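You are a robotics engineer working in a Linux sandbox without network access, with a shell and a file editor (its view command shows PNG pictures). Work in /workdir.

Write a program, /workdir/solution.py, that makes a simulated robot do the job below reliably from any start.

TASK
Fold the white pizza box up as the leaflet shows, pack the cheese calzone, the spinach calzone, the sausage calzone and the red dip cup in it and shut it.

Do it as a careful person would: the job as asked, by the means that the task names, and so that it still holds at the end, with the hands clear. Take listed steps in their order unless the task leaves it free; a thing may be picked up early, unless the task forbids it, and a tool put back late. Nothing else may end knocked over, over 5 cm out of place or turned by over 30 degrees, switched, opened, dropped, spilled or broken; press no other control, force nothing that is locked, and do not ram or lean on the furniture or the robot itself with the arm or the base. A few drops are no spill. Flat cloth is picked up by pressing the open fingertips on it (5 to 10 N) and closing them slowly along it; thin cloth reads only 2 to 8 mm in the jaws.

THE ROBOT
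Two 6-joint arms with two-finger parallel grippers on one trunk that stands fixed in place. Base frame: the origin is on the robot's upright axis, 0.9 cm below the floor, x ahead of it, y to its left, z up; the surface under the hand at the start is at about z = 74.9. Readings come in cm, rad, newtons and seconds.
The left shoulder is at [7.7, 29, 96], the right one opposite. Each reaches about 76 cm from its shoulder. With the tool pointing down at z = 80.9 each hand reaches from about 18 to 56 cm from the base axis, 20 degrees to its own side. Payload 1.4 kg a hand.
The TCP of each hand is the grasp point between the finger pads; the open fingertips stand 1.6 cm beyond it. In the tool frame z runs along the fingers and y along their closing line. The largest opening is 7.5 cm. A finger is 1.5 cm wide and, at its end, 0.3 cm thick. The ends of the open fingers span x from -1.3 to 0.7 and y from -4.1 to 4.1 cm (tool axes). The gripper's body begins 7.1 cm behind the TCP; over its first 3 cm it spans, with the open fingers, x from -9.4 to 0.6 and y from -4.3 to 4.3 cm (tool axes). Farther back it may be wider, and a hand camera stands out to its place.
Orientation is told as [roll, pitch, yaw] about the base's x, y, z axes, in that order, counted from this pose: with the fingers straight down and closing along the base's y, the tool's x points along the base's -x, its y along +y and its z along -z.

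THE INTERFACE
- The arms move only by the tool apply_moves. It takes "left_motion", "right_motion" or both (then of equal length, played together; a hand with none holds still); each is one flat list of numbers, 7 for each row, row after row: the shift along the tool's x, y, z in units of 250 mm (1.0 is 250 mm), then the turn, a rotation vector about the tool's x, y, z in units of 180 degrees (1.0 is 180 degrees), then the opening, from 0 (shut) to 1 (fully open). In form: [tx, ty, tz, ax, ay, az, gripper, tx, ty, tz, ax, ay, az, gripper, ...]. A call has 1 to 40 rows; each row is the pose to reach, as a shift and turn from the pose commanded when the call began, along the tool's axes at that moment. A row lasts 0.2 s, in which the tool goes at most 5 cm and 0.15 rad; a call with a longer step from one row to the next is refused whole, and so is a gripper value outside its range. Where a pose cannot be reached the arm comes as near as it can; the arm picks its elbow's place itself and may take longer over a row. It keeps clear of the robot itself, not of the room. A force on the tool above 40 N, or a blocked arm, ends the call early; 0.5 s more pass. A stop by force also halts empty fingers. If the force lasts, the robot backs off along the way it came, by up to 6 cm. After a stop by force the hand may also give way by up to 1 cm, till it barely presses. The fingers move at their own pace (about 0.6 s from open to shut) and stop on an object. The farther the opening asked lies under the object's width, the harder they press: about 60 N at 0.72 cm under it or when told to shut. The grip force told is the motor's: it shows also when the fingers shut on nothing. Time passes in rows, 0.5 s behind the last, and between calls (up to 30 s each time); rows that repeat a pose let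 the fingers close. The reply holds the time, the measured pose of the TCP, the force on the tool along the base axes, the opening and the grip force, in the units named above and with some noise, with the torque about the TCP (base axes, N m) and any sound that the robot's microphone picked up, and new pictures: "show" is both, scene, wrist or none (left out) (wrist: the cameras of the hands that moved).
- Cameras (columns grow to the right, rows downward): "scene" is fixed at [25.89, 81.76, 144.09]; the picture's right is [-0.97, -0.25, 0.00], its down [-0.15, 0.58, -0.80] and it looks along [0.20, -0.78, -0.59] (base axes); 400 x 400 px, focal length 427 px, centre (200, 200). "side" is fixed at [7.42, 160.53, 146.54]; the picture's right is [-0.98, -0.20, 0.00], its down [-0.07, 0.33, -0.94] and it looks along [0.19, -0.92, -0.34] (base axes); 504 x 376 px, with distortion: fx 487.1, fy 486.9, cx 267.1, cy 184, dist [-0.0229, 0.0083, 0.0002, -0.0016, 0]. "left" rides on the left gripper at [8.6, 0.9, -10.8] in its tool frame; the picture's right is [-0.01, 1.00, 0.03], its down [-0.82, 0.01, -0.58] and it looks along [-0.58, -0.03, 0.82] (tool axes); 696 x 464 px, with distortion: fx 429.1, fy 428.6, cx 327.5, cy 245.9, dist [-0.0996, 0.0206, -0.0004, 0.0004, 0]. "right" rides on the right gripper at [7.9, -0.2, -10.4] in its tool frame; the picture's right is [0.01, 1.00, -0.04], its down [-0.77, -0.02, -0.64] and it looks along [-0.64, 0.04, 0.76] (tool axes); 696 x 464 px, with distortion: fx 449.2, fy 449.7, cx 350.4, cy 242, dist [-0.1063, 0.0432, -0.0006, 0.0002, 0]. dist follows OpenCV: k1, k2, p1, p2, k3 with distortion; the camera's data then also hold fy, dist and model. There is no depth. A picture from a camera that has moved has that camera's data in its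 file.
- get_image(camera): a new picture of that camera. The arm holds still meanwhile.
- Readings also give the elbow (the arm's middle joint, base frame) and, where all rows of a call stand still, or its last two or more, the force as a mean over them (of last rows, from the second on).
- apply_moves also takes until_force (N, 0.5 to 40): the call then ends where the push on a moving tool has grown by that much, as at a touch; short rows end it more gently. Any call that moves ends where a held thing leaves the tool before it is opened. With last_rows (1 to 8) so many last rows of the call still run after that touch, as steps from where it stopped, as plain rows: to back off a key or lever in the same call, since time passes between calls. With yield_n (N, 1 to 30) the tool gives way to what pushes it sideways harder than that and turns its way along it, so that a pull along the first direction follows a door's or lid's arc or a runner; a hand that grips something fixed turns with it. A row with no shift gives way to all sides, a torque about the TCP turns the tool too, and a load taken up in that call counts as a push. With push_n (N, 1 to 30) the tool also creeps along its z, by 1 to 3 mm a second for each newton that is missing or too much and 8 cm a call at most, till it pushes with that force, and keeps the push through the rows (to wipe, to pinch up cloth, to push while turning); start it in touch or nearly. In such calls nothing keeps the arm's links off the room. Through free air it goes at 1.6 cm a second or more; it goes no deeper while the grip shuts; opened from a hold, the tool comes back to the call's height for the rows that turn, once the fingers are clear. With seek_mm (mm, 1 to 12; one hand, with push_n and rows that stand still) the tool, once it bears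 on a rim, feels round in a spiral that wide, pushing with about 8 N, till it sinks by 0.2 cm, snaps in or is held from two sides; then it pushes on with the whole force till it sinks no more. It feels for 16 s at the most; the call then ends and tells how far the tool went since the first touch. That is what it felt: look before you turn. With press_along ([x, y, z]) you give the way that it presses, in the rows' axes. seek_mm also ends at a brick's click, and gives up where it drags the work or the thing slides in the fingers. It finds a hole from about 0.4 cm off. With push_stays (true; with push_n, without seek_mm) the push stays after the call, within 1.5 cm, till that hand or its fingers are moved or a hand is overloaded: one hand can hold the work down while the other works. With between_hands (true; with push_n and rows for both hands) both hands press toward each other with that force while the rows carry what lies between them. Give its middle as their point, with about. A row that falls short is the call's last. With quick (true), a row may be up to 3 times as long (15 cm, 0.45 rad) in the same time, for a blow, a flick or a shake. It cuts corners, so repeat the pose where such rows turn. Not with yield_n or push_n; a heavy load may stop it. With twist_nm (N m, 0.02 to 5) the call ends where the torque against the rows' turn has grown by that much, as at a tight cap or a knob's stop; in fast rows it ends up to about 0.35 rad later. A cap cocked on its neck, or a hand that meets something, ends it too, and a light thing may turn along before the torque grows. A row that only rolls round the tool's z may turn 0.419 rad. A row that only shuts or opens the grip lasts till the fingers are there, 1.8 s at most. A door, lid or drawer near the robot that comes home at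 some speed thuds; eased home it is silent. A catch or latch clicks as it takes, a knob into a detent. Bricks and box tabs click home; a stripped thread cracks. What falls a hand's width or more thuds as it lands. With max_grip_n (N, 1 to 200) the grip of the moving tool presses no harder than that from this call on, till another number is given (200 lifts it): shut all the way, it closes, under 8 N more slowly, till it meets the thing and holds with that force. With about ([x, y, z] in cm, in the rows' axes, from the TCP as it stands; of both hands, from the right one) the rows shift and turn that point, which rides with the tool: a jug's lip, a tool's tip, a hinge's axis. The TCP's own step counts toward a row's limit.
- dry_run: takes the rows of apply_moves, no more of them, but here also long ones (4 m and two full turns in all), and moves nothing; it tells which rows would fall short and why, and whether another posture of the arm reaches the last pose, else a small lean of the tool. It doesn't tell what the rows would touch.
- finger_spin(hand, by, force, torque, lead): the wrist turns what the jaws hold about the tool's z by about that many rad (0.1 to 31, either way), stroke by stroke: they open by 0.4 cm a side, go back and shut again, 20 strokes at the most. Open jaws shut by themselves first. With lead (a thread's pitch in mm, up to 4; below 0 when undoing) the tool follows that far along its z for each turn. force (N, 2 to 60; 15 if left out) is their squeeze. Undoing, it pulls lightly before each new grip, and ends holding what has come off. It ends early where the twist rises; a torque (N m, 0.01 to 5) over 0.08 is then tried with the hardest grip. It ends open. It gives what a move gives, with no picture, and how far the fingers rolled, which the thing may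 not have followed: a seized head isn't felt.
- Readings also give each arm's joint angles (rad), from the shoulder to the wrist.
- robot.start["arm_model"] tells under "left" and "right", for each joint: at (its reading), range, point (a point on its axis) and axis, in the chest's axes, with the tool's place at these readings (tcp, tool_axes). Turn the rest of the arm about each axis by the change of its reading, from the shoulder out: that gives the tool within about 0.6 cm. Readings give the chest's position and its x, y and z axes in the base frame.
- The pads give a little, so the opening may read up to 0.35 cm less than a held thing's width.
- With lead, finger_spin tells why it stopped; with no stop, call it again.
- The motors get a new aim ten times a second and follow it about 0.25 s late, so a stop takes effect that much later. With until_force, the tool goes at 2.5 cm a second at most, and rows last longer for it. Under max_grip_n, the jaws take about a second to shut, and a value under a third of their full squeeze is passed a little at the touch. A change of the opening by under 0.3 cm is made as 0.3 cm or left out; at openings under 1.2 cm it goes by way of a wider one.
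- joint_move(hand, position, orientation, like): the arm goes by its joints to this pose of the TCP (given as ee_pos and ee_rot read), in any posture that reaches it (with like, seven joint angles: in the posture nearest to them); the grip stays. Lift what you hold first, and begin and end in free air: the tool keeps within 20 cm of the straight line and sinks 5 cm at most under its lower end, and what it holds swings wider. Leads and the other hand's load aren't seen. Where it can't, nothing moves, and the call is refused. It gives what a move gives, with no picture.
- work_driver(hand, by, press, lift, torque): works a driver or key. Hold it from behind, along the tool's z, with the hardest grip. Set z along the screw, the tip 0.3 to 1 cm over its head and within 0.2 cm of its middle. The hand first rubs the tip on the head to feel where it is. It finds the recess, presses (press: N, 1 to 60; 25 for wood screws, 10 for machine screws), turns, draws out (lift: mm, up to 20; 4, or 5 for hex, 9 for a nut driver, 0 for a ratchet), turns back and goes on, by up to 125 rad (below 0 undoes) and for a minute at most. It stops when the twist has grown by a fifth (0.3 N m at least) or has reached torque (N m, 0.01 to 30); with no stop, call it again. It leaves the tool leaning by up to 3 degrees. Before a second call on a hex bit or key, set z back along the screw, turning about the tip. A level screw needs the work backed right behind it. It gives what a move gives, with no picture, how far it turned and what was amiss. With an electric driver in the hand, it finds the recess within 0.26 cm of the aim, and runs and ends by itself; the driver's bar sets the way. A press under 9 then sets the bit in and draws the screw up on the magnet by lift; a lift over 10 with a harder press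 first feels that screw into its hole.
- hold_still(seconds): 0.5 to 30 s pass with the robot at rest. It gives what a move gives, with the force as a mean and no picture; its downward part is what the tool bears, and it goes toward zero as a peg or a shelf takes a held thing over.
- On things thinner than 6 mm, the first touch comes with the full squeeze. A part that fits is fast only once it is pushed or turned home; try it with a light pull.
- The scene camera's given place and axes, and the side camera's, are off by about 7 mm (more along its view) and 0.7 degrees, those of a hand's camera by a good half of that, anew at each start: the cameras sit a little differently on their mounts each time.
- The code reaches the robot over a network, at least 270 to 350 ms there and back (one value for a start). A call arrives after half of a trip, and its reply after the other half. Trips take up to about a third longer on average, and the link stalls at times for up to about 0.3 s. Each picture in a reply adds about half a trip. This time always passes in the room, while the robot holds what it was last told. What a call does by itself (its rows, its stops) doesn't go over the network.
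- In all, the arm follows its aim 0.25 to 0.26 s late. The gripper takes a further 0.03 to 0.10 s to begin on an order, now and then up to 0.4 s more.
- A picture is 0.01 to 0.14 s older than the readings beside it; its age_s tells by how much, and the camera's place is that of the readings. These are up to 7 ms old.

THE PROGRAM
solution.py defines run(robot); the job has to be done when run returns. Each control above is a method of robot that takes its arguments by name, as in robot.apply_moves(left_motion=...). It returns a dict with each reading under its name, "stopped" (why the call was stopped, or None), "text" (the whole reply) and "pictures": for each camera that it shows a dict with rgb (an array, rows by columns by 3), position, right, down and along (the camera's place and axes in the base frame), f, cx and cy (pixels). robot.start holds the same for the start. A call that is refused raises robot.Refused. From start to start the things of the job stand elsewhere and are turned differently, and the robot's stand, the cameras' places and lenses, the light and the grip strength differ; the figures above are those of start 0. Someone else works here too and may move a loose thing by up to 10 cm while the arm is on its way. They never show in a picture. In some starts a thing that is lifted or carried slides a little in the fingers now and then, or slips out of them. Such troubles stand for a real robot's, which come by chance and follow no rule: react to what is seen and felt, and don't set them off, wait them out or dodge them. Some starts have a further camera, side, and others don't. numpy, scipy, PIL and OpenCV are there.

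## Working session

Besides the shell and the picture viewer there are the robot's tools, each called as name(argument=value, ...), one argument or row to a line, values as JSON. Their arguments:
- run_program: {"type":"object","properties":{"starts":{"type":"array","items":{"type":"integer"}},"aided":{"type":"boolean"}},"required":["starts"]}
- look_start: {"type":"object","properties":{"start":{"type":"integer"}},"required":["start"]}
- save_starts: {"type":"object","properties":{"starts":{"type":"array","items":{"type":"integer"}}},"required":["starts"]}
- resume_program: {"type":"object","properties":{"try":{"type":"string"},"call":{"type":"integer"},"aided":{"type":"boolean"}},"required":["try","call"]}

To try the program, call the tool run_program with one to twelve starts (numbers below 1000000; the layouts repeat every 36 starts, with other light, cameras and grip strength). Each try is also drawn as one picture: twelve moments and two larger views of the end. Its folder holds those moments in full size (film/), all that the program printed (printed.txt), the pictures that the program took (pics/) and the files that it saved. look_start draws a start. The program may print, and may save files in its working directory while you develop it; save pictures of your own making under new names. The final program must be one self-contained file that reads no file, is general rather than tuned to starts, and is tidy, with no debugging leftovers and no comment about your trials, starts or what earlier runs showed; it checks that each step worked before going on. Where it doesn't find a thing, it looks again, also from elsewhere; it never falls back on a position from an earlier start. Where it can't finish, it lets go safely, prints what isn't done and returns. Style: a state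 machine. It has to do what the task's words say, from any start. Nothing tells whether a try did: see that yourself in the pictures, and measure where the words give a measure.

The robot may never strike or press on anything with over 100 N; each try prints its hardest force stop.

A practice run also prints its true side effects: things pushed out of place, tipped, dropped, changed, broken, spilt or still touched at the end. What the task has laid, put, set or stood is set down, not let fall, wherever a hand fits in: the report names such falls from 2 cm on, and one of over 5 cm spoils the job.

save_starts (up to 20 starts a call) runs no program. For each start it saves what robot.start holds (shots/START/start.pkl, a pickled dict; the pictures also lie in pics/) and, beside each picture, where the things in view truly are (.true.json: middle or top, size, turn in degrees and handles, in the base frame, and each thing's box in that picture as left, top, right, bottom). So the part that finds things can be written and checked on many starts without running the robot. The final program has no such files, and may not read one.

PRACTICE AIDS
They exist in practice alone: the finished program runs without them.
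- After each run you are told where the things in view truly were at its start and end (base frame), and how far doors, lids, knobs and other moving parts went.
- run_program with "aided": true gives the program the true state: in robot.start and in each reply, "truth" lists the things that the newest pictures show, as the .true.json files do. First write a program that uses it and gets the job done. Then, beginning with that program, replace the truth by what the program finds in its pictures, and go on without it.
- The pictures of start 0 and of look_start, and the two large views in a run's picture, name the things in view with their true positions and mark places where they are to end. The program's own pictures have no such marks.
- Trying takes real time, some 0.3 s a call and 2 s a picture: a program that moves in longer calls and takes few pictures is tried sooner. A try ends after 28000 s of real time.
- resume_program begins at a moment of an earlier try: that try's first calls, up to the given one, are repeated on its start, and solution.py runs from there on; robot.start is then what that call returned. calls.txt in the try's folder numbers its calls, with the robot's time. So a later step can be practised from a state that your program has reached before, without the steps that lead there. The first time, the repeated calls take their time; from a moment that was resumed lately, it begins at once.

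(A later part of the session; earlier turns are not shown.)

run_program(
  starts=[360,363,373,375,377,378,380,382,383,384,385,386],
  aided=true,
)

```text
start 360: the program ran to its end; ended at 2008 s after 647 calls; force stops 0; side effects: calzone meat broken; picture: runs/090_start360/film.png
truly, at the start (base frame, cm): white pizza box middle [38.6, 2.3, 75.1], turned 165.0 degrees; cheese calzone middle [63.3, 34.3, 75.9], turned 14.0 degrees; white pizza box inside top [38.5, 2.2, 75.2], turned 165.0 degrees; spinach calzone middle [59.9, -45.5, 75.9], turned 137.0 degrees; sausage calzone middle [36.9, 34.8, 75.9], turned -119.0 degrees; red dip cup middle [25.4, -41.6, 76.2], turned 39.0 degrees; white pizza box right side middle [26.2, 5.7, 75.1], turned to 0.0 degrees (shut 90.0, open 0.0); white pizza box lid middle [31.8, -22.9, 75.1], turned to 0.0 degrees (shut 90.0, open 0.0); white pizza box back wall middle [35.1, -10.5, 75.1], turned to -0.0 degrees (shut 90.0, open 0.0); white pizza box right front ear middle [29.7, 18.5, 75.1], turned to -0.0 degrees (shut 90.0, open 0.0); white pizza box right lid wing middle [20.3, -20.2, 75.1], turned to 0.0 degrees (shut 90.0, open 0.0); white pizza box right back ear middle [22.8, -7.1, 75.1], turned to 0.0 degrees (shut 90.0, open 0.0); white pizza box left lid wing middle [43.1, -26.3, 75.1], turned to 0.0 degrees (shut 90.0, open 0.0); white pizza box front wall middle [42.0, 15.2, 75.1], turned to -0.0 degrees (shut 90.0, open 0.0); white pizza box left back ear middle [47.5, -13.8, 75.1], turned to 0.0 degrees (shut 90.0, open 0.0); white pizza box lid flap middle [28.6, -34.8, 75.1], turned to 0.0 degrees (shut 90.0, open 0.0)
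truly, at the end (base frame, cm): white pizza box middle [43.9, 14.3, 75.1], turned 179.0 degrees; cheese calzone middle [40.8, 8.8, 76.2], turned -1.0 degrees; white pizza box inside top [43.9, 14.2, 75.2], turned 179.0 degrees; spinach calzone middle [38.6, 17.3, 76.2], turned -91.0 degrees; sausage calzone middle [48.6, 11.1, 75.9], turned 90.0 degrees; red dip cup middle [49.1, 19.4, 76.5], turned -112.0 degrees; white pizza box right front ear middle [36.7, 24.7, 77.7], turned to 89.6 degrees (shut 90.0, open 0.0); white pizza box wall top middle [44.0, 24.7, 80.4], turned to 81.4 degrees (shut 90.0, open 0.0); white pizza box front wall middle [44.0, 25.0, 77.7], turned to 89.5 degrees (shut 90.0, open 0.0); white pizza box inner wall middle [44.0, 24.3, 77.9], turned to 97.8 degrees (shut 90.0, open 0.0); white pizza box lid flap middle [44.0, 23.9, 77.5], turned to 86.0 degrees (shut 90.0, open 0.0); white pizza box right side middle [33.7, 14.4, 77.7], turned to 89.6 degrees (shut 90.0, open 0.0); white pizza box right lid wing middle [34.2, 14.0, 77.9], turned to 90.0 degrees (shut 90.0, open 0.0); white pizza box left front ear middle [51.2, 24.6, 77.7], turned to 89.6 degrees (shut 90.0, open 0.0); white pizza box lid middle [43.9, 13.6, 80.0], turned to 93.9 degrees (shut 90.0, open 0.0); white pizza box left lid wing middle [53.2, 13.9, 77.9], turned to 98.9 degrees (shut 90.0, open 0.0)
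truly, parts that move: white pizza box right side turns from 90 (shut) to 0 (open) degrees: 0 at the start, 0 to 146.9 on the way, 89.6 at the end; white pizza box lid turns from 90 (shut) to 0 (open) degrees: 0 at the start, -3.7 to 93.9 on the way, 93.9 at the end; white pizza box back wall turns from 90 (shut) to 0 (open) degrees: -0 at the start, -0.6 to 90.5 on the way, 87.9 at the end; white pizza box right front ear turns from 90 (shut) to 0 (open) degrees: -0 at the start, -27.9 to 172 on the way, 89.6 at the end; white pizza box right lid wing turns from 90 (shut) to 0 (open) degrees: 0 at the start, 0 to 172 on the way, 90 at the end; white pizza box right back ear turns from 90 (shut) to 0 (open) degrees: 0 at the start, -27.9 to 167.1 on the way, 89.5 at the end; white pizza box left lid wing turns from 90 (shut) to 0 (open) degrees: 0 at the start, 0 to 172 on the way, 98.9 at the end; white pizza box front wall turns from 90 (shut) to 0 (open) degrees: -0 at the start, -13 to 91.5 on the way, 89.5 at the end
[647] END CHECK faults 1 cpu 220

start 363: the program ran to its end; ended at 1559 s after 490 calls; force stops 0; side effects: none; picture: runs/090_start363/film.png
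truly, at the start (base frame, cm): white pizza box middle [42.3, 1.0, 75.1], turned 167.0 degrees; cheese calzone middle [54.0, -54.3, 76.0], turned 153.0 degrees; white pizza box inside top [42.3, 0.8, 75.3], turned 167.0 degrees; spinach calzone middle [75.6, 29.1, 76.0], turned -4.0 degrees; sausage calzone middle [49.2, 38.9, 76.0], turned -42.0 degrees; red dip cup middle [24.9, -39.3, 76.3], turned 67.0 degrees; white pizza box lid middle [36.6, -24.5, 75.1], turned to 0.0 degrees (shut 90.0, open 0.0); white pizza box right lid wing middle [25.0, -22.3, 75.1], turned to 0.0 degrees (shut 90.0, open 0.0); white pizza box back wall middle [39.4, -12.0, 75.1], turned to -0.0 degrees (shut 90.0, open 0.0); white pizza box right back ear middle [26.9, -9.1, 75.1], turned to 0.0 degrees (shut 90.0, open 0.0); white pizza box lid flap middle [33.9, -36.5, 75.1], turned to 0.0 degrees (shut 90.0, open 0.0); white pizza box left lid wing middle [48.0, -27.4, 75.1], turned to 0.0 degrees (shut 90.0, open 0.0); white pizza box left back ear middle [51.9, -14.7, 75.1], turned to 0.0 degrees (shut 90.0, open 0.0); white pizza box right side middle [29.8, 3.8, 75.1], turned to 0.0 degrees (shut 90.0, open 0.0); white pizza box right front ear middle [32.7, 16.7, 75.1], turned to -0.0 degrees (shut 90.0, open 0.0); white pizza box left side middle [54.8, -1.8, 75.1], turned to 0.0 degrees (shut 90.0, open 0.0)
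truly, at the end (base frame, cm): white pizza box middle [35.1, 12.5, 75.1], turned -175.0 degrees; cheese calzone middle [54.0, -54.3, 76.0], turned 153.0 degrees; white pizza box inside top [35.1, 12.4, 75.3], turned -175.0 degrees; spinach calzone middle [75.6, 29.1, 76.0], turned -4.0 degrees; sausage calzone middle [49.2, 38.9, 76.0], turned -42.0 degrees; red dip cup middle [24.9, -39.3, 76.3], turned 67.0 degrees; white pizza box inner wall middle [34.1, 25.2, 82.7], turned to 37.0 degrees (shut 90.0, open 0.0); white pizza box wall top middle [34.0, 26.0, 80.0], turned to 15.8 degrees (shut 90.0, open 0.0); white pizza box right front ear middle [25.7, 22.5, 78.8], turned to 83.9 degrees (shut 90.0, open 0.0); white pizza box front wall middle [34.2, 24.6, 77.4], turned to 58.3 degrees (shut 90.0, open 0.0); white pizza box lid flap middle [38.1, -25.8, 75.1], turned to 0.1 degrees (shut 90.0, open 0.0); white pizza box left front ear middle [41.9, 23.8, 78.2], turned to 83.0 degrees (shut 90.0, open 0.0); white pizza box right lid wing middle [25.4, -14.8, 75.1], turned to 0.2 degrees (shut 90.0, open 0.0); white pizza box right side middle [23.9, 11.6, 77.6], turned to 65.2 degrees (shut 90.0, open 0.0); white pizza box lid middle [37.2, -13.5, 75.1], turned to -0.0 degrees (shut 90.0, open 0.0); white pizza box left side middle [45.6, 13.4, 77.8], turned to 82.1 degrees (shut 90.0, open 0.0)
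truly, parts that move: white pizza box lid turns from 90 (shut) to 0 (open) degrees: 0 at the start, -0.1 to 4.4 on the way, -0 at the end; white pizza box right lid wing turns from 90 (shut) to 0 (open) degrees: 0 at the start, 0 to 0.2 on the way, 0.2 at the end; white pizza box back wall turns from 90 (shut) to 0 (open) degrees: -0 at the start, -5.5 to 0.7 on the way, 0 at the end; white pizza box right back ear turns from 90 (shut) to 0 (open) degrees: 0 at the start, -23.6 to 172 on the way, 93.7 at the end; white pizza box lid flap turns from 90 (shut) to 0 (open) degrees: 0 at the start, 0 to 0.1 on the way, 0.1 at the end; white pizza box left lid wing turns from 90 (shut) to 0 (open) degrees: 0 at the start, 0 to 0.1 on the way, 0.1 at the end; white pizza box left back ear turns from 90 (shut) to 0 (open) degrees: 0 at the start, -10.7 to 170.6 on the way, 89.2 at the end; white pizza box right side turns from 90 (shut) to 0 (open) degrees: 0 at the start, 0 to 144.9 on the way, 65.2 at the end
Not done: roll the front wall over the ears, fold the lid's wings and flap, pack the food, shut the lid, check the shut box. Last trouble: it did not work in several tries.
[490] END FRONT faults 0 cpu 127

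start 373: the program ran to its end; ended at 2355 s after 747 calls; force stops 1, the hardest at 41 N; side effects: none; picture: runs/090_start373/film.png
truly, at the start (base frame, cm): white pizza box middle [45.4, 5.5, 74.2], turned -177.0 degrees; cheese calzone middle [24.8, 33.7, 75.1], turned -105.0 degrees; white pizza box inside top [45.4, 5.4, 74.4], turned -177.0 degrees; spinach calzone middle [63.7, -50.8, 75.1], turned 0.0 degrees; sausage calzone middle [57.8, 42.8, 75.1], turned 89.0 degrees; red dip cup middle [51.8, -41.0, 75.4], turned -89.0 degrees; white pizza box right lid wing middle [35.2, -21.6, 74.2], turned to 0.0 degrees (shut 90.0, open 0.0); white pizza box right back ear middle [33.4, -8.4, 74.2], turned to 0.0 degrees (shut 90.0, open 0.0); white pizza box lid middle [46.9, -20.5, 74.2], turned to 0.0 degrees (shut 90.0, open 0.0); white pizza box back wall middle [46.2, -7.8, 74.2], turned to -0.0 degrees (shut 90.0, open 0.0); white pizza box lid flap middle [47.7, -32.9, 74.2], turned to 0.0 degrees (shut 90.0, open 0.0); white pizza box right side middle [32.6, 4.8, 74.2], turned to 0.0 degrees (shut 90.0, open 0.0); white pizza box left lid wing middle [58.7, -20.2, 74.2], turned to 0.0 degrees (shut 90.0, open 0.0); white pizza box left back ear middle [58.9, -6.9, 74.2], turned to 0.0 degrees (shut 90.0, open 0.0); white pizza box inner wall middle [44.2, 24.8, 74.2], turned to 0.0 degrees (shut 90.0, open 0.0); white pizza box right front ear middle [31.8, 18.0, 74.2], turned to -0.0 degrees (shut 90.0, open 0.0)
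truly, at the end (base frame, cm): white pizza box middle [43.7, 10.9, 74.2], turned 178.0 degrees; cheese calzone middle [46.8, 16.1, 75.4], turned 177.0 degrees; white pizza box inside top [43.7, 10.8, 74.4], turned 178.0 degrees; spinach calzone middle [48.5, 7.6, 75.4], turned 88.0 degrees; sausage calzone middle [38.7, 14.7, 75.4], turned -92.0 degrees; red dip cup middle [38.1, 5.0, 75.7], turned -61.0 degrees; white pizza box right front ear middle [36.8, 21.5, 76.9], turned to 89.6 degrees (shut 90.0, open 0.0); white pizza box wall top middle [44.1, 21.3, 79.6], turned to 80.1 degrees (shut 90.0, open 0.0); white pizza box front wall middle [44.1, 21.6, 76.9], turned to 89.6 degrees (shut 90.0, open 0.0); white pizza box inner wall middle [44.0, 20.9, 77.0], turned to 99.0 degrees (shut 90.0, open 0.0); white pizza box lid flap middle [44.0, 20.5, 77.3], turned to 87.4 degrees (shut 90.0, open 0.0); white pizza box left front ear middle [51.3, 21.0, 76.9], turned to 89.6 degrees (shut 90.0, open 0.0); white pizza box right side middle [33.6, 11.3, 76.9], turned to 89.6 degrees (shut 90.0, open 0.0); white pizza box right lid wing middle [34.0, 10.9, 77.4], turned to 89.5 degrees (shut 90.0, open 0.0); white pizza box lid middle [43.7, 10.2, 79.5], turned to 92.3 degrees (shut 90.0, open 0.0)
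truly, parts that move: white pizza box right lid wing turns from 90 (shut) to 0 (open) degrees: 0 at the start, 0 to 163.2 on the way, 89.5 at the end; white pizza box right back ear turns from 90 (shut) to 0 (open) degrees: 0 at the start, -68.9 to 172 on the way, 89.7 at the end; white pizza box lid turns from 90 (shut) to 0 (open) degrees: 0 at the start, -3.6 to 93.9 on the way, 92.3 at the end; white pizza box back wall turns from 90 (shut) to 0 (open) degrees: -0 at the start, -0.3 to 90.5 on the way, 87.6 at the end; white pizza box lid flap turns from 90 (shut) to 0 (open) degrees: 0 at the start, 0 to 141.5 on the way, 87.4 at the end; white pizza box right side turns from 90 (shut) to 0 (open) degrees: 0 at the start, 0 to 158.2 on the way, 89.6 at the end; white pizza box left lid wing turns from 90 (shut) to 0 (open) degrees: 0 at the start, 0 to 159.9 on the way, 90.9 at the end; white pizza box left back ear turns from 90 (shut) to 0 (open) degrees: 0 at the start, -14.3 to 171.2 on the way, 89.5 at the end
[747] END CHECK faults 2 cpu 216

start 375: the program ran to its end; ended at 1677 s after 554 calls; force stops 0; side effects: none; picture: runs/090_start375/film.png
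truly, at the start (base frame, cm): white pizza box middle [43.3, 8.7, 73.8], turned -155.0 degrees; cheese calzone middle [51.0, 50.4, 74.6], turned 96.0 degrees; white pizza box inside top [43.4, 8.6, 73.9], turned -155.0 degrees; spinach calzone middle [46.3, -35.0, 74.6], turned -2.0 degrees; sausage calzone middle [41.3, 47.8, 74.6], turned -18.0 degrees; red dip cup middle [28.8, -19.1, 74.9], turned 60.0 degrees; white pizza box inner wall middle [35.2, 26.2, 73.8], turned to 0.0 degrees (shut 90.0, open 0.0); white pizza box wall top middle [36.4, 23.5, 73.8], turned to -0.0 degrees (shut 90.0, open 0.0); white pizza box front wall middle [37.7, 20.8, 73.8], turned to -0.0 degrees (shut 90.0, open 0.0); white pizza box right front ear middle [26.1, 15.3, 73.8], turned to -0.0 degrees (shut 90.0, open 0.0); white pizza box right side middle [31.7, 3.3, 73.8], turned to 0.0 degrees (shut 90.0, open 0.0); white pizza box right back ear middle [37.3, -8.7, 73.8], turned to 0.0 degrees (shut 90.0, open 0.0); white pizza box left front ear middle [49.3, 26.1, 73.8], turned to -0.0 degrees (shut 90.0, open 0.0); white pizza box back wall middle [49.0, -3.4, 73.8], turned to -0.0 degrees (shut 90.0, open 0.0); white pizza box right lid wing middle [43.8, -20.3, 73.8], turned to 0.0 degrees (shut 90.0, open 0.0); white pizza box left side middle [54.9, 14.1, 73.8], turned to 0.0 degrees (shut 90.0, open 0.0)
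truly, at the end (base frame, cm): white pizza box middle [38.4, 14.4, 73.8], turned -175.0 degrees; cheese calzone middle [51.0, 50.4, 74.6], turned 96.0 degrees; white pizza box inside top [38.4, 14.3, 73.9], turned -175.0 degrees; spinach calzone middle [46.3, -35.0, 74.6], turned -2.0 degrees; sausage calzone middle [41.3, 47.8, 74.6], turned -18.0 degrees; red dip cup middle [38.4, -45.1, 74.9], turned -90.0 degrees; white pizza box wall top middle [37.5, 24.7, 79.1], turned to 82.3 degrees (shut 90.0, open 0.0); white pizza box right front ear middle [30.2, 24.1, 76.5], turned to 89.6 degrees (shut 90.0, open 0.0); white pizza box front wall middle [37.4, 25.1, 76.4], turned to 89.5 degrees (shut 90.0, open 0.0); white pizza box inner wall middle [37.5, 24.4, 76.5], turned to 96.9 degrees (shut 90.0, open 0.0); white pizza box left front ear middle [44.7, 25.4, 76.5], turned to 89.6 degrees (shut 90.0, open 0.0); white pizza box lid flap middle [41.7, -23.9, 73.8], turned to 0.0 degrees (shut 90.0, open 0.0); white pizza box right side middle [28.2, 13.5, 76.4], turned to 88.9 degrees (shut 90.0, open 0.0); white pizza box right lid wing middle [28.9, -13.0, 73.8], turned to 0.1 degrees (shut 90.0, open 0.0); white pizza box left side middle [48.5, 15.3, 76.4], turned to 88.9 degrees (shut 90.0, open 0.0); white pizza box lid middle [40.6, -11.6, 73.8], turned to 0.0 degrees (shut 90.0, open 0.0)
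truly, parts that move: white pizza box inner wall turns from 90 (shut) to 0 (open) degrees: 0 at the start, 0 to 123.8 on the way, 96.9 at the end; white pizza box wall top turns from 90 (shut) to 0 (open) degrees: -0 at the start, -0.3 to 82.4 on the way, 82.3 at the end; white pizza box front wall turns from 90 (shut) to 0 (open) degrees: -0 at the start, -0.1 to 94.1 on the way, 89.5 at the end; white pizza box right front ear turns from 90 (shut) to 0 (open) degrees: -0 at the start, -18.8 to 155.8 on the way, 89.6 at the end; white pizza box right side turns from 90 (shut) to 0 (open) degrees: 0 at the start, 0 to 143.1 on the way, 88.9 at the end; white pizza box right back ear turns from 90 (shut) to 0 (open) degrees: 0 at the start, -18.8 to 164.5 on the way, 85.9 at the end; white pizza box left front ear turns from 90 (shut) to 0 (open) degrees: -0 at the start, -0.8 to 155.8 on the way, 89.6 at the end; white pizza box back wall turns from 90 (shut) to 0 (open) degrees: -0 at the start, -0.1 to 0.9 on the way, -0 at the end
Not done: roll the front wall over the ears, fold the lid's wings and flap, pack the food, shut the lid, check the shut box. Last trouble: it did not work in several tries.
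[554] END FRONT faults 0 cpu 149

start 377: the program ran to its end; ended at 2668 s after 854 calls; force stops 1, the hardest at 46 N; side effects: none; picture: runs/090_start377/film.png
truly, at the start (base frame, cm): white pizza box middle [43.9, 6.2, 75.1], turned -168.0 degrees; cheese calzone middle [25.9, 32.6, 76.0], turned -116.0 degrees; white pizza box inside top [43.9, 6.0, 75.2], turned -168.0 degrees; spinach calzone middle [46.2, 42.5, 76.0], turned 97.0 degrees; sausage calzone middle [65.9, -33.4, 76.0], turned -55.0 degrees; red dip cup middle [38.4, -35.6, 76.2], turned -74.0 degrees; white pizza box right front ear middle [28.6, 16.5, 75.1], turned to -0.0 degrees (shut 90.0, open 0.0); white pizza box right side middle [31.3, 3.5, 75.1], turned to 0.0 degrees (shut 90.0, open 0.0); white pizza box right back ear middle [34.1, -9.4, 75.1], turned to 0.0 degrees (shut 90.0, open 0.0); white pizza box front wall middle [41.1, 19.2, 75.1], turned to -0.0 degrees (shut 90.0, open 0.0); white pizza box wall top middle [40.4, 22.2, 75.1], turned to -0.0 degrees (shut 90.0, open 0.0); white pizza box inner wall middle [39.8, 25.0, 75.1], turned to 0.0 degrees (shut 90.0, open 0.0); white pizza box right lid wing middle [37.8, -22.2, 75.1], turned to 0.0 degrees (shut 90.0, open 0.0); white pizza box back wall middle [46.6, -6.8, 75.1], turned to -0.0 degrees (shut 90.0, open 0.0); white pizza box lid middle [49.3, -19.3, 75.1], turned to 0.0 degrees (shut 90.0, open 0.0); white pizza box left front ear middle [53.6, 21.8, 75.1], turned to -0.0 degrees (shut 90.0, open 0.0)
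truly, at the end (base frame, cm): white pizza box middle [40.2, 10.7, 75.1], turned 179.0 degrees; cheese calzone middle [34.6, 14.1, 76.3], turned 85.0 degrees; white pizza box inside top [40.2, 10.5, 75.2], turned 179.0 degrees; spinach calzone middle [36.4, 5.4, 76.3], turned -3.0 degrees; sausage calzone middle [42.5, 16.0, 76.3], turned 3.0 degrees; red dip cup middle [45.2, 4.6, 76.5], turned -78.0 degrees; white pizza box right front ear middle [33.2, 21.2, 77.8], turned to 89.6 degrees (shut 90.0, open 0.0); white pizza box wall top middle [40.4, 21.0, 80.5], turned to 80.0 degrees (shut 90.0, open 0.0); white pizza box front wall middle [40.5, 21.3, 77.8], turned to 89.6 degrees (shut 90.0, open 0.0); white pizza box inner wall middle [40.4, 20.6, 77.9], turned to 99.1 degrees (shut 90.0, open 0.0); white pizza box lid flap middle [40.4, 20.2, 78.0], turned to 86.9 degrees (shut 90.0, open 0.0); white pizza box left front ear middle [47.7, 20.8, 77.8], turned to 89.6 degrees (shut 90.0, open 0.0); white pizza box right side middle [30.0, 10.9, 77.8], turned to 89.4 degrees (shut 90.0, open 0.0); white pizza box right lid wing middle [30.5, 10.5, 78.2], turned to 89.1 degrees (shut 90.0, open 0.0); white pizza box lid middle [40.2, 10.0, 80.3], turned to 92.9 degrees (shut 90.0, open 0.0); filling hopper middle [61.7, -64.4, 78.2], turned 68.0 degrees
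truly, parts that move: white pizza box right front ear turns from 90 (shut) to 0 (open) degrees: -0 at the start, -16.3 to 164.6 on the way, 89.6 at the end; white pizza box right side turns from 90 (shut) to 0 (open) degrees: 0 at the start, 0 to 142.2 on the way, 89.4 at the end; white pizza box right back ear turns from 90 (shut) to 0 (open) degrees: 0 at the start, -16.3 to 171.7 on the way, 89.5 at the end; white pizza box front wall turns from 90 (shut) to 0 (open) degrees: -0 at the start, -6.8 to 92.1 on the way, 89.6 at the end; white pizza box wall top turns from 90 (shut) to 0 (open) degrees: -0 at the start, -5.3 to 82.3 on the way, 80 at the end; white pizza box inner wall turns from 90 (shut) to 0 (open) degrees: 0 at the start, 0 to 128.2 on the way, 99.1 at the end; white pizza box right lid wing turns from 90 (shut) to 0 (open) degrees: 0 at the start, 0 to 157.5 on the way, 89.1 at the end; white pizza box back wall turns from 90 (shut) to 0 (open) degrees: -0 at the start, -0.1 to 90.5 on the way, 87.7 at the end
Not done: shut the lid, check the shut box. Last trouble: the calzone is not between the fingers.
[854] END SHUT faults 2 cpu 260

start 378: the program ran to its end; ended at 1811 s after 571 calls; force stops 0; side effects: none; picture: runs/090_start378/film.png
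truly, at the start (base frame, cm): white pizza box middle [39.9, 17.2, 74.6], turned 179.0 degrees; cheese calzone middle [41.4, 52.7, 75.5], turned -9.0 degrees; white pizza box inside top [39.9, 17.0, 74.7], turned 179.0 degrees; spinach calzone middle [53.3, 48.8, 75.5], turned 56.0 degrees; sausage calzone middle [35.0, -42.9, 75.5], turned 136.0 degrees; red dip cup middle [29.2, -29.8, 75.7], turned 164.0 degrees; white pizza box right lid wing middle [27.5, -9.0, 74.6], turned to 0.0 degrees (shut 90.0, open 0.0); white pizza box right front ear middle [27.4, 30.8, 74.6], turned to -0.0 degrees (shut 90.0, open 0.0); white pizza box right side middle [27.1, 17.5, 74.6], turned to 0.0 degrees (shut 90.0, open 0.0); white pizza box right back ear middle [26.8, 4.3, 74.6], turned to 0.0 degrees (shut 90.0, open 0.0); white pizza box front wall middle [40.2, 30.5, 74.6], turned to -0.0 degrees (shut 90.0, open 0.0); white pizza box lid middle [39.3, -8.9, 74.6], turned to 0.0 degrees (shut 90.0, open 0.0); white pizza box wall top middle [40.3, 33.5, 74.6], turned to -0.0 degrees (shut 90.0, open 0.0); white pizza box inner wall middle [40.4, 36.4, 74.6], turned to 0.0 degrees (shut 90.0, open 0.0); white pizza box back wall middle [39.6, 3.9, 74.6], turned to -0.0 degrees (shut 90.0, open 0.0); white pizza box lid flap middle [39.0, -21.3, 74.6], turned to 0.0 degrees (shut 90.0, open 0.0)
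truly, at the end (base frame, cm): white pizza box middle [40.9, 12.5, 74.6], turned -178.0 degrees; cheese calzone middle [35.8, 15.9, 75.8], turned -88.0 degrees; white pizza box inside top [40.9, 12.3, 74.7], turned -178.0 degrees; spinach calzone middle [43.6, 17.5, 75.8], turned 2.0 degrees; sausage calzone middle [46.4, 9.6, 75.8], turned -82.0 degrees; red dip cup middle [35.9, 6.4, 76.0], turned -74.0 degrees; white pizza box right front ear middle [33.3, 22.6, 77.3], turned to 89.6 degrees (shut 90.0, open 0.0); white pizza box wall top middle [40.5, 22.8, 79.9], turned to 80.3 degrees (shut 90.0, open 0.0); white pizza box front wall middle [40.5, 23.2, 77.2], turned to 89.6 degrees (shut 90.0, open 0.0); white pizza box inner wall middle [40.5, 22.5, 77.4], turned to 98.8 degrees (shut 90.0, open 0.0); white pizza box lid flap middle [40.6, 22.0, 77.3], turned to 86.7 degrees (shut 90.0, open 0.0); white pizza box left front ear middle [47.8, 23.1, 77.3], turned to 89.6 degrees (shut 90.0, open 0.0); white pizza box right side middle [30.8, 12.1, 77.2], turned to 89.6 degrees (shut 90.0, open 0.0); white pizza box right lid wing middle [31.2, 11.8, 77.6], turned to 89.5 degrees (shut 90.0, open 0.0); white pizza box lid middle [40.9, 11.8, 79.7], turned to 93.2 degrees (shut 90.0, open 0.0); filling hopper middle [60.2, -63.2, 77.7], turned 92.0 degrees
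truly, parts that move: white pizza box right lid wing turns from 90 (shut) to 0 (open) degrees: 0 at the start, 0 to 172 on the way, 89.5 at the end; white pizza box right front ear turns from 90 (shut) to 0 (open) degrees: -0 at the start, -15.3 to 156.6 on the way, 89.6 at the end; white pizza box right side turns from 90 (shut) to 0 (open) degrees: 0 at the start, 0 to 142 on the way, 89.6 at the end; white pizza box right back ear turns from 90 (shut) to 0 (open) degrees: 0 at the start, -15.2 to 171 on the way, 90 at the end; white pizza box front wall turns from 90 (shut) to 0 (open) degrees: -0 at the start, -6.1 to 96.1 on the way, 89.6 at the end; white pizza box lid turns from 90 (shut) to 0 (open) degrees: 0 at the start, -3.4 to 93.2 on the way, 93.2 at the end; white pizza box wall top turns from 90 (shut) to 0 (open) degrees: -0 at the start, -0.5 to 80.8 on the way, 80.3 at the end; white pizza box inner wall turns from 90 (shut) to 0 (open) degrees: 0 at the start, 0 to 130.9 on the way, 98.8 at the end
[571] END CHECK faults 0 cpu 156

start 380: the program ran to its end; ended at 2092 s after 672 calls; force stops 0; side effects: none; picture: runs/090_start380/film.png
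truly, at the start (base frame, cm): white pizza box middle [41.6, 26.4, 73.8], turned 143.0 degrees; cheese calzone middle [68.8, 51.7, 74.6], turned -152.0 degrees; white pizza box inside top [41.5, 26.2, 73.9], turned 143.0 degrees; spinach calzone middle [56.4, -12.0, 74.6], turned 165.0 degrees; sausage calzone middle [29.7, 53.6, 74.6], turned 14.0 degrees; red dip cup middle [61.7, -35.3, 74.9], turned -72.0 degrees; white pizza box left lid wing middle [35.0, -1.9, 73.8], turned to 0.0 degrees (shut 90.0, open 0.0); white pizza box lid middle [25.8, 5.6, 73.8], turned to -0.0 degrees (shut 90.0, open 0.0); white pizza box lid flap middle [18.4, -4.3, 73.8], turned to -0.0 degrees (shut 90.0, open 0.0); white pizza box right back ear middle [23.4, 23.5, 73.8], turned to 0.0 degrees (shut 90.0, open 0.0); white pizza box right side middle [31.4, 34.1, 73.8], turned to 0.0 degrees (shut 90.0, open 0.0); white pizza box back wall middle [33.6, 15.8, 73.8], turned to -0.0 degrees (shut 90.0, open 0.0); white pizza box right lid wing middle [16.2, 12.4, 73.8], turned to 0.0 degrees (shut 90.0, open 0.0); white pizza box left back ear middle [43.8, 8.1, 73.8], turned to 0.0 degrees (shut 90.0, open 0.0); white pizza box right front ear middle [39.4, 44.7, 73.8], turned to 0.0 degrees (shut 90.0, open 0.0); white pizza box front wall middle [49.7, 37.0, 73.8], turned to -0.0 degrees (shut 90.0, open 0.0)
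truly, at the end (base frame, cm): white pizza box middle [44.9, 15.2, 73.8], turned -179.0 degrees; cheese calzone middle [48.2, 20.2, 74.9], turned -179.0 degrees; white pizza box inside top [44.9, 15.1, 73.9], turned -179.0 degrees; spinach calzone middle [39.6, 17.7, 74.9], turned -89.0 degrees; sausage calzone middle [41.1, 9.8, 74.9], turned 1.0 degrees; red dip cup middle [49.8, 8.3, 75.2], turned -12.0 degrees; white pizza box right front ear middle [37.5, 25.5, 76.4], turned to 89.6 degrees (shut 90.0, open 0.0); white pizza box wall top middle [44.8, 25.6, 79.1], turned to 81.1 degrees (shut 90.0, open 0.0); white pizza box front wall middle [44.8, 25.9, 76.4], turned to 89.5 degrees (shut 90.0, open 0.0); white pizza box inner wall middle [44.8, 25.2, 76.6], turned to 98.0 degrees (shut 90.0, open 0.0); white pizza box lid flap middle [44.8, 24.8, 76.2], turned to 85.8 degrees (shut 90.0, open 0.0); white pizza box right side middle [34.7, 15.1, 76.4], turned to 89.6 degrees (shut 90.0, open 0.0); white pizza box right lid wing middle [35.2, 14.7, 76.6], turned to 89.8 degrees (shut 90.0, open 0.0); white pizza box left front ear middle [52.0, 25.7, 76.4], turned to 89.6 degrees (shut 90.0, open 0.0); white pizza box lid middle [44.9, 14.5, 78.7], turned to 94.1 degrees (shut 90.0, open 0.0); white pizza box left lid wing middle [54.3, 14.9, 76.6], turned to 98.1 degrees (shut 90.0, open 0.0)
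truly, parts that move: white pizza box left lid wing turns from 90 (shut) to 0 (open) degrees: 0 at the start, 0 to 172 on the way, 98.1 at the end; white pizza box lid turns from 90 (shut) to 0 (open) degrees: -0 at the start, -3.6 to 94.1 on the way, 94.1 at the end; white pizza box lid flap turns from 90 (shut) to 0 (open) degrees: -0 at the start, -0.2 to 143.2 on the way, 85.8 at the end; white pizza box right back ear turns from 90 (shut) to 0 (open) degrees: 0 at the start, -11.7 to 172 on the way, 89.9 at the end; white pizza box right side turns from 90 (shut) to 0 (open) degrees: 0 at the start, 0 to 140.3 on the way, 89.6 at the end; white pizza box back wall turns from 90 (shut) to 0 (open) degrees: -0 at the start, -0.1 to 90.5 on the way, 87.8 at the end; white pizza box right lid wing turns from 90 (shut) to 0 (open) degrees: 0 at the start, 0 to 172 on the way, 89.8 at the end; white pizza box left back ear turns from 90 (shut) to 0 (open) degrees: 0 at the start, -8.2 to 170 on the way, 89.8 at the end
[672] END CHECK faults 1 cpu 186

start 382: the program ran to its end; ended at 2354 s after 779 calls; force stops 0; side effects: none; picture: runs/090_start382/film.png
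truly, at the start (base frame, cm): white pizza box middle [41.6, 22.0, 73.5], turned -177.0 degrees; cheese calzone middle [31.1, -35.8, 74.4], turned 66.0 degrees; white pizza box inside top [41.6, 21.9, 73.7], turned -177.0 degrees; spinach calzone middle [27.0, 52.6, 74.4], turned 132.0 degrees; sausage calzone middle [55.5, 52.8, 74.4], turned 137.0 degrees; red dip cup middle [32.7, -17.6, 74.7], turned -81.0 degrees; white pizza box right back ear middle [29.4, 8.2, 73.5], turned to 0.0 degrees (shut 90.0, open 0.0); white pizza box right front ear middle [28.2, 34.7, 73.5], turned to -0.0 degrees (shut 90.0, open 0.0); white pizza box front wall middle [41.0, 35.4, 73.5], turned to -0.0 degrees (shut 90.0, open 0.0); white pizza box right lid wing middle [31.0, -5.0, 73.5], turned to 0.0 degrees (shut 90.0, open 0.0); white pizza box wall top middle [40.8, 38.3, 73.5], turned to -0.0 degrees (shut 90.0, open 0.0); white pizza box right side middle [28.8, 21.5, 73.5], turned to 0.0 degrees (shut 90.0, open 0.0); white pizza box inner wall middle [40.7, 41.3, 73.5], turned to 0.0 degrees (shut 90.0, open 0.0); white pizza box back wall middle [42.2, 8.7, 73.5], turned to -0.0 degrees (shut 90.0, open 0.0); white pizza box lid middle [42.8, -4.1, 73.5], turned to 0.0 degrees (shut 90.0, open 0.0); white pizza box left front ear middle [53.8, 35.9, 73.5], turned to -0.0 degrees (shut 90.0, open 0.0)
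truly, at the end (base frame, cm): white pizza box middle [42.5, 17.6, 73.5], turned -179.0 degrees; cheese calzone middle [37.4, 20.9, 74.7], turned 91.0 degrees; white pizza box inside top [42.5, 17.4, 73.7], turned -179.0 degrees; spinach calzone middle [38.8, 12.0, 74.7], turned 1.0 degrees; sausage calzone middle [45.3, 22.6, 74.7], turned 178.0 degrees; red dip cup middle [47.6, 12.0, 75.0], turned 163.0 degrees; white pizza box right front ear middle [35.1, 27.9, 76.2], turned to 89.6 degrees (shut 90.0, open 0.0); white pizza box wall top middle [42.3, 28.0, 78.9], turned to 81.5 degrees (shut 90.0, open 0.0); white pizza box front wall middle [42.3, 28.3, 76.2], turned to 89.5 degrees (shut 90.0, open 0.0); white pizza box inner wall middle [42.3, 27.6, 76.3], turned to 97.6 degrees (shut 90.0, open 0.0); white pizza box lid flap middle [42.3, 27.1, 75.9], turned to 86.3 degrees (shut 90.0, open 0.0); white pizza box right side middle [32.3, 17.5, 76.2], turned to 89.6 degrees (shut 90.0, open 0.0); white pizza box right lid wing middle [32.7, 17.1, 76.4], turned to 89.1 degrees (shut 90.0, open 0.0); white pizza box left front ear middle [49.6, 28.1, 76.2], turned to 89.6 degrees (shut 90.0, open 0.0); white pizza box lid middle [42.5, 16.9, 78.5], turned to 93.6 degrees (shut 90.0, open 0.0); white pizza box left lid wing middle [52.0, 17.4, 76.4], turned to 94.3 degrees (shut 90.0, open 0.0)
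truly, parts that move: white pizza box right back ear turns from 90 (shut) to 0 (open) degrees: 0 at the start, -22.3 to 168.5 on the way, 89.5 at the end; white pizza box right front ear turns from 90 (shut) to 0 (open) degrees: -0 at the start, -22.3 to 156.9 on the way, 89.6 at the end; white pizza box front wall turns from 90 (shut) to 0 (open) degrees: -0 at the start, -6.9 to 92.5 on the way, 89.5 at the end; white pizza box right lid wing turns from 90 (shut) to 0 (open) degrees: 0 at the start, 0 to 172 on the way, 89.1 at the end; white pizza box wall top turns from 90 (shut) to 0 (open) degrees: -0 at the start, -0.4 to 82 on the way, 81.5 at the end; white pizza box right side turns from 90 (shut) to 0 (open) degrees: 0 at the start, 0 to 144.4 on the way, 89.6 at the end; white pizza box inner wall turns from 90 (shut) to 0 (open) degrees: 0 at the start, 0 to 123.6 on the way, 97.6 at the end; white pizza box back wall turns from 90 (shut) to 0 (open) degrees: -0 at the start, -0.3 to 90.6 on the way, 88.2 at the end
[779] END CHECK faults 1 cpu 213

start 383: the program ran to its end; ended at 2389 s after 731 calls; force stops 0; side effects: none; picture: runs/090_start383/film.png
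truly, at the start (base frame, cm): white pizza box middle [42.1, 4.7, 73.8], turned 171.0 degrees; cheese calzone middle [64.5, -38.2, 74.7], turned -140.0 degrees; white pizza box inside top [42.1, 4.5, 74.0], turned 171.0 degrees; spinach calzone middle [39.8, 38.2, 74.7], turned 61.0 degrees; sausage calzone middle [70.1, 36.4, 74.7], turned -90.0 degrees; red dip cup middle [44.8, -42.4, 75.0], turned -51.0 degrees; white pizza box right side middle [29.5, 6.8, 73.8], turned to 0.0 degrees (shut 90.0, open 0.0); white pizza box right front ear middle [31.6, 19.9, 73.8], turned to -0.0 degrees (shut 90.0, open 0.0); white pizza box right back ear middle [27.3, -6.3, 73.8], turned to 0.0 degrees (shut 90.0, open 0.0); white pizza box right lid wing middle [26.1, -19.5, 73.8], turned to 0.0 degrees (shut 90.0, open 0.0); white pizza box back wall middle [39.9, -8.5, 73.8], turned to -0.0 degrees (shut 90.0, open 0.0); white pizza box front wall middle [44.3, 17.8, 73.8], turned to -0.0 degrees (shut 90.0, open 0.0); white pizza box lid middle [37.8, -21.1, 73.8], turned to 0.0 degrees (shut 90.0, open 0.0); white pizza box wall top middle [44.8, 20.8, 73.8], turned to -0.0 degrees (shut 90.0, open 0.0); white pizza box inner wall middle [45.2, 23.7, 73.8], turned to 0.0 degrees (shut 90.0, open 0.0); white pizza box left back ear middle [52.6, -10.5, 73.8], turned to 0.0 degrees (shut 90.0, open 0.0)
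truly, at the end (base frame, cm): white pizza box middle [44.9, 15.1, 73.8], turned 177.0 degrees; cheese calzone middle [40.2, 18.9, 75.0], turned 86.0 degrees; white pizza box inside top [44.9, 14.9, 74.0], turned 177.0 degrees; spinach calzone middle [40.7, 9.6, 75.0], turned -3.0 degrees; sausage calzone middle [48.4, 19.7, 75.0], turned 177.0 degrees; red dip cup middle [50.0, 8.9, 75.3], turned 4.0 degrees; white pizza box right front ear middle [38.3, 25.8, 76.5], turned to 89.6 degrees (shut 90.0, open 0.0); white pizza box wall top middle [45.5, 25.4, 79.2], turned to 82.3 degrees (shut 90.0, open 0.0); white pizza box front wall middle [45.5, 25.7, 76.5], turned to 89.5 degrees (shut 90.0, open 0.0); white pizza box inner wall middle [45.5, 25.0, 76.6], turned to 96.9 degrees (shut 90.0, open 0.0); white pizza box right side middle [34.7, 15.6, 76.5], turned to 88.8 degrees (shut 90.0, open 0.0); white pizza box left front ear middle [52.8, 25.0, 76.5], turned to 89.6 degrees (shut 90.0, open 0.0); white pizza box right lid wing middle [34.5, 4.5, 88.2], turned to 88.1 degrees (shut 90.0, open 0.0); white pizza box lid flap middle [44.3, 4.8, 98.4], turned to 78.5 degrees (shut 90.0, open 0.0); filling hopper middle [55.3, -71.2, 76.9], turned 122.0 degrees
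truly, parts that move: white pizza box right side turns from 90 (shut) to 0 (open) degrees: 0 at the start, 0 to 142.7 on the way, 88.8 at the end; white pizza box right front ear turns from 90 (shut) to 0 (open) degrees: -0 at the start, -17.6 to 149.3 on the way, 89.6 at the end; white pizza box right back ear turns from 90 (shut) to 0 (open) degrees: 0 at the start, -17.6 to 161.3 on the way, 86.2 at the end; white pizza box right lid wing turns from 90 (shut) to 0 (open) degrees: 0 at the start, 0 to 154 on the way, 88.1 at the end; white pizza box back wall turns from 90 (shut) to 0 (open) degrees: -0 at the start, -0.4 to 90.5 on the way, 49.9 at the end; white pizza box front wall turns from 90 (shut) to 0 (open) degrees: -0 at the start, -11.1 to 96.5 on the way, 89.5 at the end; white pizza box lid turns from 90 (shut) to 0 (open) degrees: 0 at the start, -4.1 to 74.5 on the way, 44.5 at the end; white pizza box wall top turns from 90 (shut) to 0 (open) degrees: -0 at the start, -0.3 to 82.9 on the way, 82.3 at the end
Not done: shut the lid, check the shut box. Last trouble: right arm: the arm can't take that pose from this posture.
[731] END SHUT faults 1 cpu 190

start 384: the program ran to its end; ended at 1982 s after 621 calls; force stops 0; side effects: none; picture: runs/090_start384/film.png
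truly, at the start (base frame, cm): white pizza box middle [48.0, 13.8, 73.8], turned 161.0 degrees; cheese calzone middle [53.6, 43.7, 74.7], turned -164.0 degrees; white pizza box inside top [48.0, 13.6, 73.9], turned 161.0 degrees; spinach calzone middle [29.6, 37.0, 74.7], turned -96.0 degrees; sausage calzone middle [58.4, -43.0, 74.7], turned -98.0 degrees; red dip cup middle [38.5, -37.1, 74.9], turned 1.0 degrees; white pizza box right lid wing middle [28.3, -7.5, 73.8], turned to 0.0 degrees (shut 90.0, open 0.0); white pizza box lid middle [39.6, -10.9, 73.8], turned to 0.0 degrees (shut 90.0, open 0.0); white pizza box lid flap middle [35.6, -22.6, 73.8], turned to 0.0 degrees (shut 90.0, open 0.0); white pizza box right side middle [35.9, 17.9, 73.8], turned to 0.0 degrees (shut 90.0, open 0.0); white pizza box right back ear middle [31.7, 5.4, 73.8], turned to 0.0 degrees (shut 90.0, open 0.0); white pizza box right front ear middle [40.2, 30.5, 73.8], turned to -0.0 degrees (shut 90.0, open 0.0); white pizza box back wall middle [43.8, 1.2, 73.8], turned to -0.0 degrees (shut 90.0, open 0.0); white pizza box left lid wing middle [50.7, -15.1, 73.8], turned to 0.0 degrees (shut 90.0, open 0.0); white pizza box front wall middle [52.3, 26.4, 73.8], turned to -0.0 degrees (shut 90.0, open 0.0); white pizza box wall top middle [53.3, 29.2, 73.8], turned to -0.0 degrees (shut 90.0, open 0.0)
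truly, at the end (base frame, cm): white pizza box middle [43.1, 16.2, 73.8], turned 180.0 degrees; cheese calzone middle [39.3, 10.7, 75.0], turned 179.0 degrees; white pizza box inside top [43.1, 16.0, 73.9], turned 180.0 degrees; spinach calzone middle [48.2, 13.9, 75.0], turned 88.0 degrees; sausage calzone middle [38.2, 19.5, 75.0], turned 90.0 degrees; red dip cup middle [48.2, 21.9, 75.2], turned -152.0 degrees; white pizza box right front ear middle [35.9, 26.6, 76.5], turned to 89.6 degrees (shut 90.0, open 0.0); white pizza box wall top middle [43.2, 26.6, 79.1], turned to 82.1 degrees (shut 90.0, open 0.0); white pizza box front wall middle [43.2, 26.9, 76.5], turned to 89.5 degrees (shut 90.0, open 0.0); white pizza box inner wall middle [43.2, 26.2, 76.6], turned to 97.0 degrees (shut 90.0, open 0.0); white pizza box lid flap middle [43.2, 25.7, 76.2], turned to 85.8 degrees (shut 90.0, open 0.0); white pizza box right side middle [32.9, 16.3, 76.5], turned to 89.6 degrees (shut 90.0, open 0.0); white pizza box right lid wing middle [33.4, 15.9, 76.6], turned to 89.1 degrees (shut 90.0, open 0.0); white pizza box left front ear middle [50.4, 26.5, 76.5], turned to 89.6 degrees (shut 90.0, open 0.0); white pizza box lid middle [43.1, 15.5, 78.8], turned to 94.1 degrees (shut 90.0, open 0.0); white pizza box left lid wing middle [52.7, 15.7, 76.6], turned to 92.9 degrees (shut 90.0, open 0.0)
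truly, parts that move: white pizza box right lid wing turns from 90 (shut) to 0 (open) degrees: 0 at the start, 0 to 159.2 on the way, 89.1 at the end; white pizza box lid turns from 90 (shut) to 0 (open) degrees: 0 at the start, -3.8 to 94.1 on the way, 94.1 at the end; white pizza box lid flap turns from 90 (shut) to 0 (open) degrees: 0 at the start, 0 to 141.5 on the way, 85.8 at the end; white pizza box right side turns from 90 (shut) to 0 (open) degrees: 0 at the start, 0 to 145.7 on the way, 89.6 at the end; white pizza box right back ear turns from 90 (shut) to 0 (open) degrees: 0 at the start, -25.7 to 172 on the way, 89.8 at the end; white pizza box right front ear turns from 90 (shut) to 0 (open) degrees: -0 at the start, -25.7 to 172 on the way, 89.6 at the end; white pizza box back wall turns from 90 (shut) to 0 (open) degrees: -0 at the start, -0.6 to 90.5 on the way, 87.7 at the end; white pizza box left lid wing turns from 90 (shut) to 0 (open) degrees: 0 at the start, 0 to 162.5 on the way, 92.9 at the end
[621] END CHECK faults 0 cpu 188

start 385: the program ran to its end; ended at 2224 s after 739 calls; force stops 0; side effects: none; picture: runs/090_start385/film.png
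truly, at the start (base frame, cm): white pizza box middle [42.9, 12.0, 74.2], turned -166.0 degrees; cheese calzone middle [37.8, 40.8, 75.0], turned 59.0 degrees; white pizza box inside top [43.0, 11.8, 74.3], turned -166.0 degrees; spinach calzone middle [58.5, 44.3, 75.0], turned -174.0 degrees; sausage calzone middle [64.7, -42.7, 75.0], turned 81.0 degrees; red dip cup middle [42.9, -39.3, 75.3], turned -122.0 degrees; white pizza box front wall middle [39.7, 24.9, 74.2], turned to -0.0 degrees (shut 90.0, open 0.0); white pizza box right back ear middle [33.8, -4.0, 74.2], turned to 0.0 degrees (shut 90.0, open 0.0); white pizza box wall top middle [38.9, 27.8, 74.2], turned to -0.0 degrees (shut 90.0, open 0.0); white pizza box right lid wing middle [38.0, -16.6, 74.2], turned to 0.0 degrees (shut 90.0, open 0.0); white pizza box right front ear middle [27.3, 21.6, 74.2], turned to -0.0 degrees (shut 90.0, open 0.0); white pizza box inner wall middle [38.2, 30.6, 74.2], turned to 0.0 degrees (shut 90.0, open 0.0); white pizza box right side middle [30.5, 8.8, 74.2], turned to 0.0 degrees (shut 90.0, open 0.0); white pizza box left front ear middle [52.1, 28.0, 74.2], turned to -0.0 degrees (shut 90.0, open 0.0); white pizza box back wall middle [46.2, -0.9, 74.2], turned to -0.0 degrees (shut 90.0, open 0.0); white pizza box lid middle [49.4, -13.4, 74.2], turned to 0.0 degrees (shut 90.0, open 0.0)
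truly, at the end (base frame, cm): white pizza box middle [44.9, 12.3, 74.2], turned 174.0 degrees; cheese calzone middle [41.2, 9.0, 75.3], turned -28.0 degrees; white pizza box inside top [44.9, 12.2, 74.3], turned 174.0 degrees; spinach calzone middle [40.4, 17.2, 75.3], turned 85.0 degrees; sausage calzone middle [48.3, 17.3, 75.3], turned 164.0 degrees; red dip cup middle [50.7, 10.6, 75.6], turned -11.0 degrees; white pizza box right front ear middle [38.8, 23.4, 76.9], turned to 89.9 degrees (shut 90.0, open 0.0); white pizza box wall top middle [46.0, 22.6, 79.5], turned to 80.6 degrees (shut 90.0, open 0.0); white pizza box front wall middle [46.1, 23.0, 76.8], turned to 89.6 degrees (shut 90.0, open 0.0); white pizza box inner wall middle [46.0, 22.2, 77.0], turned to 98.6 degrees (shut 90.0, open 0.0); white pizza box right side middle [34.7, 13.5, 76.8], turned to 88.6 degrees (shut 90.0, open 0.0); white pizza box left front ear middle [53.3, 21.8, 76.9], turned to 89.9 degrees (shut 90.0, open 0.0); white pizza box right lid wing middle [34.0, 1.4, 86.0], turned to 92.6 degrees (shut 90.0, open 0.0)
truly, parts that move: white pizza box front wall turns from 90 (shut) to 0 (open) degrees: -0 at the start, -0.1 to 93 on the way, 89.6 at the end; white pizza box right back ear turns from 90 (shut) to 0 (open) degrees: 0 at the start, -13.2 to 172 on the way, 103.5 at the end; white pizza box wall top turns from 90 (shut) to 0 (open) degrees: -0 at the start, -0.3 to 81.2 on the way, 80.6 at the end; white pizza box right lid wing turns from 90 (shut) to 0 (open) degrees: 0 at the start, 0 to 161.6 on the way, 92.6 at the end; white pizza box right front ear turns from 90 (shut) to 0 (open) degrees: -0 at the start, -13.3 to 153.3 on the way, 89.9 at the end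; white pizza box inner wall turns from 90 (shut) to 0 (open) degrees: 0 at the start, 0 to 123.7 on the way, 98.6 at the end; white pizza box right side turns from 90 (shut) to 0 (open) degrees: 0 at the start, 0 to 141 on the way, 88.6 at the end; white pizza box left front ear turns from 90 (shut) to 0 (open) degrees: -0 at the start, -11.6 to 152.1 on the way, 89.9 at the end
Not done: shut the lid, check the shut box. Last trouble: the box has moved.
[739] END SHUT faults 1 cpu 218

start 386: the program ran to its end; ended at 1851 s after 592 calls; force stops 0; side effects: none; picture: runs/090_start386/film.png
truly, at the start (base frame, cm): white pizza box middle [46.6, 8.0, 74.0], turned -155.0 degrees; cheese calzone middle [52.5, 41.3, 74.8], turned -163.0 degrees; white pizza box inside top [46.7, 7.9, 74.1], turned -155.0 degrees; spinach calzone middle [38.6, 38.6, 74.8], turned -48.0 degrees; sausage calzone middle [74.1, -35.8, 74.8], turned -10.0 degrees; red dip cup middle [38.3, -38.8, 75.1], turned 140.0 degrees; white pizza box inner wall middle [38.4, 25.5, 74.0], turned to 0.0 degrees (shut 90.0, open 0.0); white pizza box right lid wing middle [47.2, -21.0, 74.0], turned to 0.0 degrees (shut 90.0, open 0.0); white pizza box wall top middle [39.7, 22.8, 74.0], turned to -0.0 degrees (shut 90.0, open 0.0); white pizza box front wall middle [40.9, 20.1, 74.0], turned to -0.0 degrees (shut 90.0, open 0.0); white pizza box right front ear middle [29.4, 14.6, 74.0], turned to -0.0 degrees (shut 90.0, open 0.0)
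truly, at the end (base frame, cm): white pizza box middle [43.2, 13.5, 74.0], turned 178.0 degrees; cheese calzone middle [38.3, 17.6, 75.1], turned 89.0 degrees; white pizza box inside top [43.2, 13.3, 74.1], turned 178.0 degrees; spinach calzone middle [39.5, 8.0, 75.1], turned 2.0 degrees; sausage calzone middle [46.7, 19.3, 75.1], turned 178.0 degrees; red dip cup middle [47.9, 8.4, 75.4], turned -136.0 degrees; white pizza box right front ear middle [36.2, 24.0, 76.6], turned to 89.6 degrees (shut 90.0, open 0.0); white pizza box wall top middle [43.5, 23.8, 79.3], turned to 80.2 degrees (shut 90.0, open 0.0); white pizza box front wall middle [43.5, 24.2, 76.6], turned to 89.6 degrees (shut 90.0, open 0.0); white pizza box inner wall middle [43.5, 23.5, 76.8], turned to 98.9 degrees (shut 90.0, open 0.0); white pizza box lid flap middle [43.5, 23.0, 76.4], turned to 86.3 degrees (shut 90.0, open 0.0); white pizza box right side middle [33.0, 13.8, 76.6], turned to 89.6 degrees (shut 90.0, open 0.0); white pizza box right lid wing middle [33.4, 13.4, 76.8], turned to 89.2 degrees (shut 90.0, open 0.0); white pizza box left front ear middle [50.7, 23.6, 76.6], turned to 89.6 degrees (shut 90.0, open 0.0); white pizza box lid middle [43.1, 12.8, 78.9], turned to 93.7 degrees (shut 90.0, open 0.0); white pizza box left lid wing middle [52.5, 12.8, 76.8], turned to 99.2 degrees (shut 90.0, open 0.0)
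truly, parts that move: white pizza box inner wall turns from 90 (shut) to 0 (open) degrees: 0 at the start, 0 to 126 on the way, 98.9 at the end; white pizza box right lid wing turns from 90 (shut) to 0 (open) degrees: 0 at the start, 0 to 172 on the way, 89.2 at the end; white pizza box wall top turns from 90 (shut) to 0 (open) degrees: -0 at the start, -0 to 80.8 on the way, 80.2 at the end; white pizza box front wall turns from 90 (shut) to 0 (open) degrees: -0 at the start, -0.1 to 94.9 on the way, 89.6 at the end; white pizza box right front ear turns from 90 (shut) to 0 (open) degrees: -0 at the start, -13.3 to 157.1 on the way, 89.6 at the end; white pizza box right side turns from 90 (shut) to 0 (open) degrees: 0 at the start, 0 to 141 on the way, 89.6 at the end; white pizza box left front ear turns from 90 (shut) to 0 (open) degrees: -0 at the start, -16.1 to 153.1 on the way, 89.6 at the end; white pizza box right back ear turns from 90 (shut) to 0 (open) degrees: 0 at the start, -13.3 to 168.3 on the way, 89.5 at the end
[592] END CHECK faults 1 cpu 172
```

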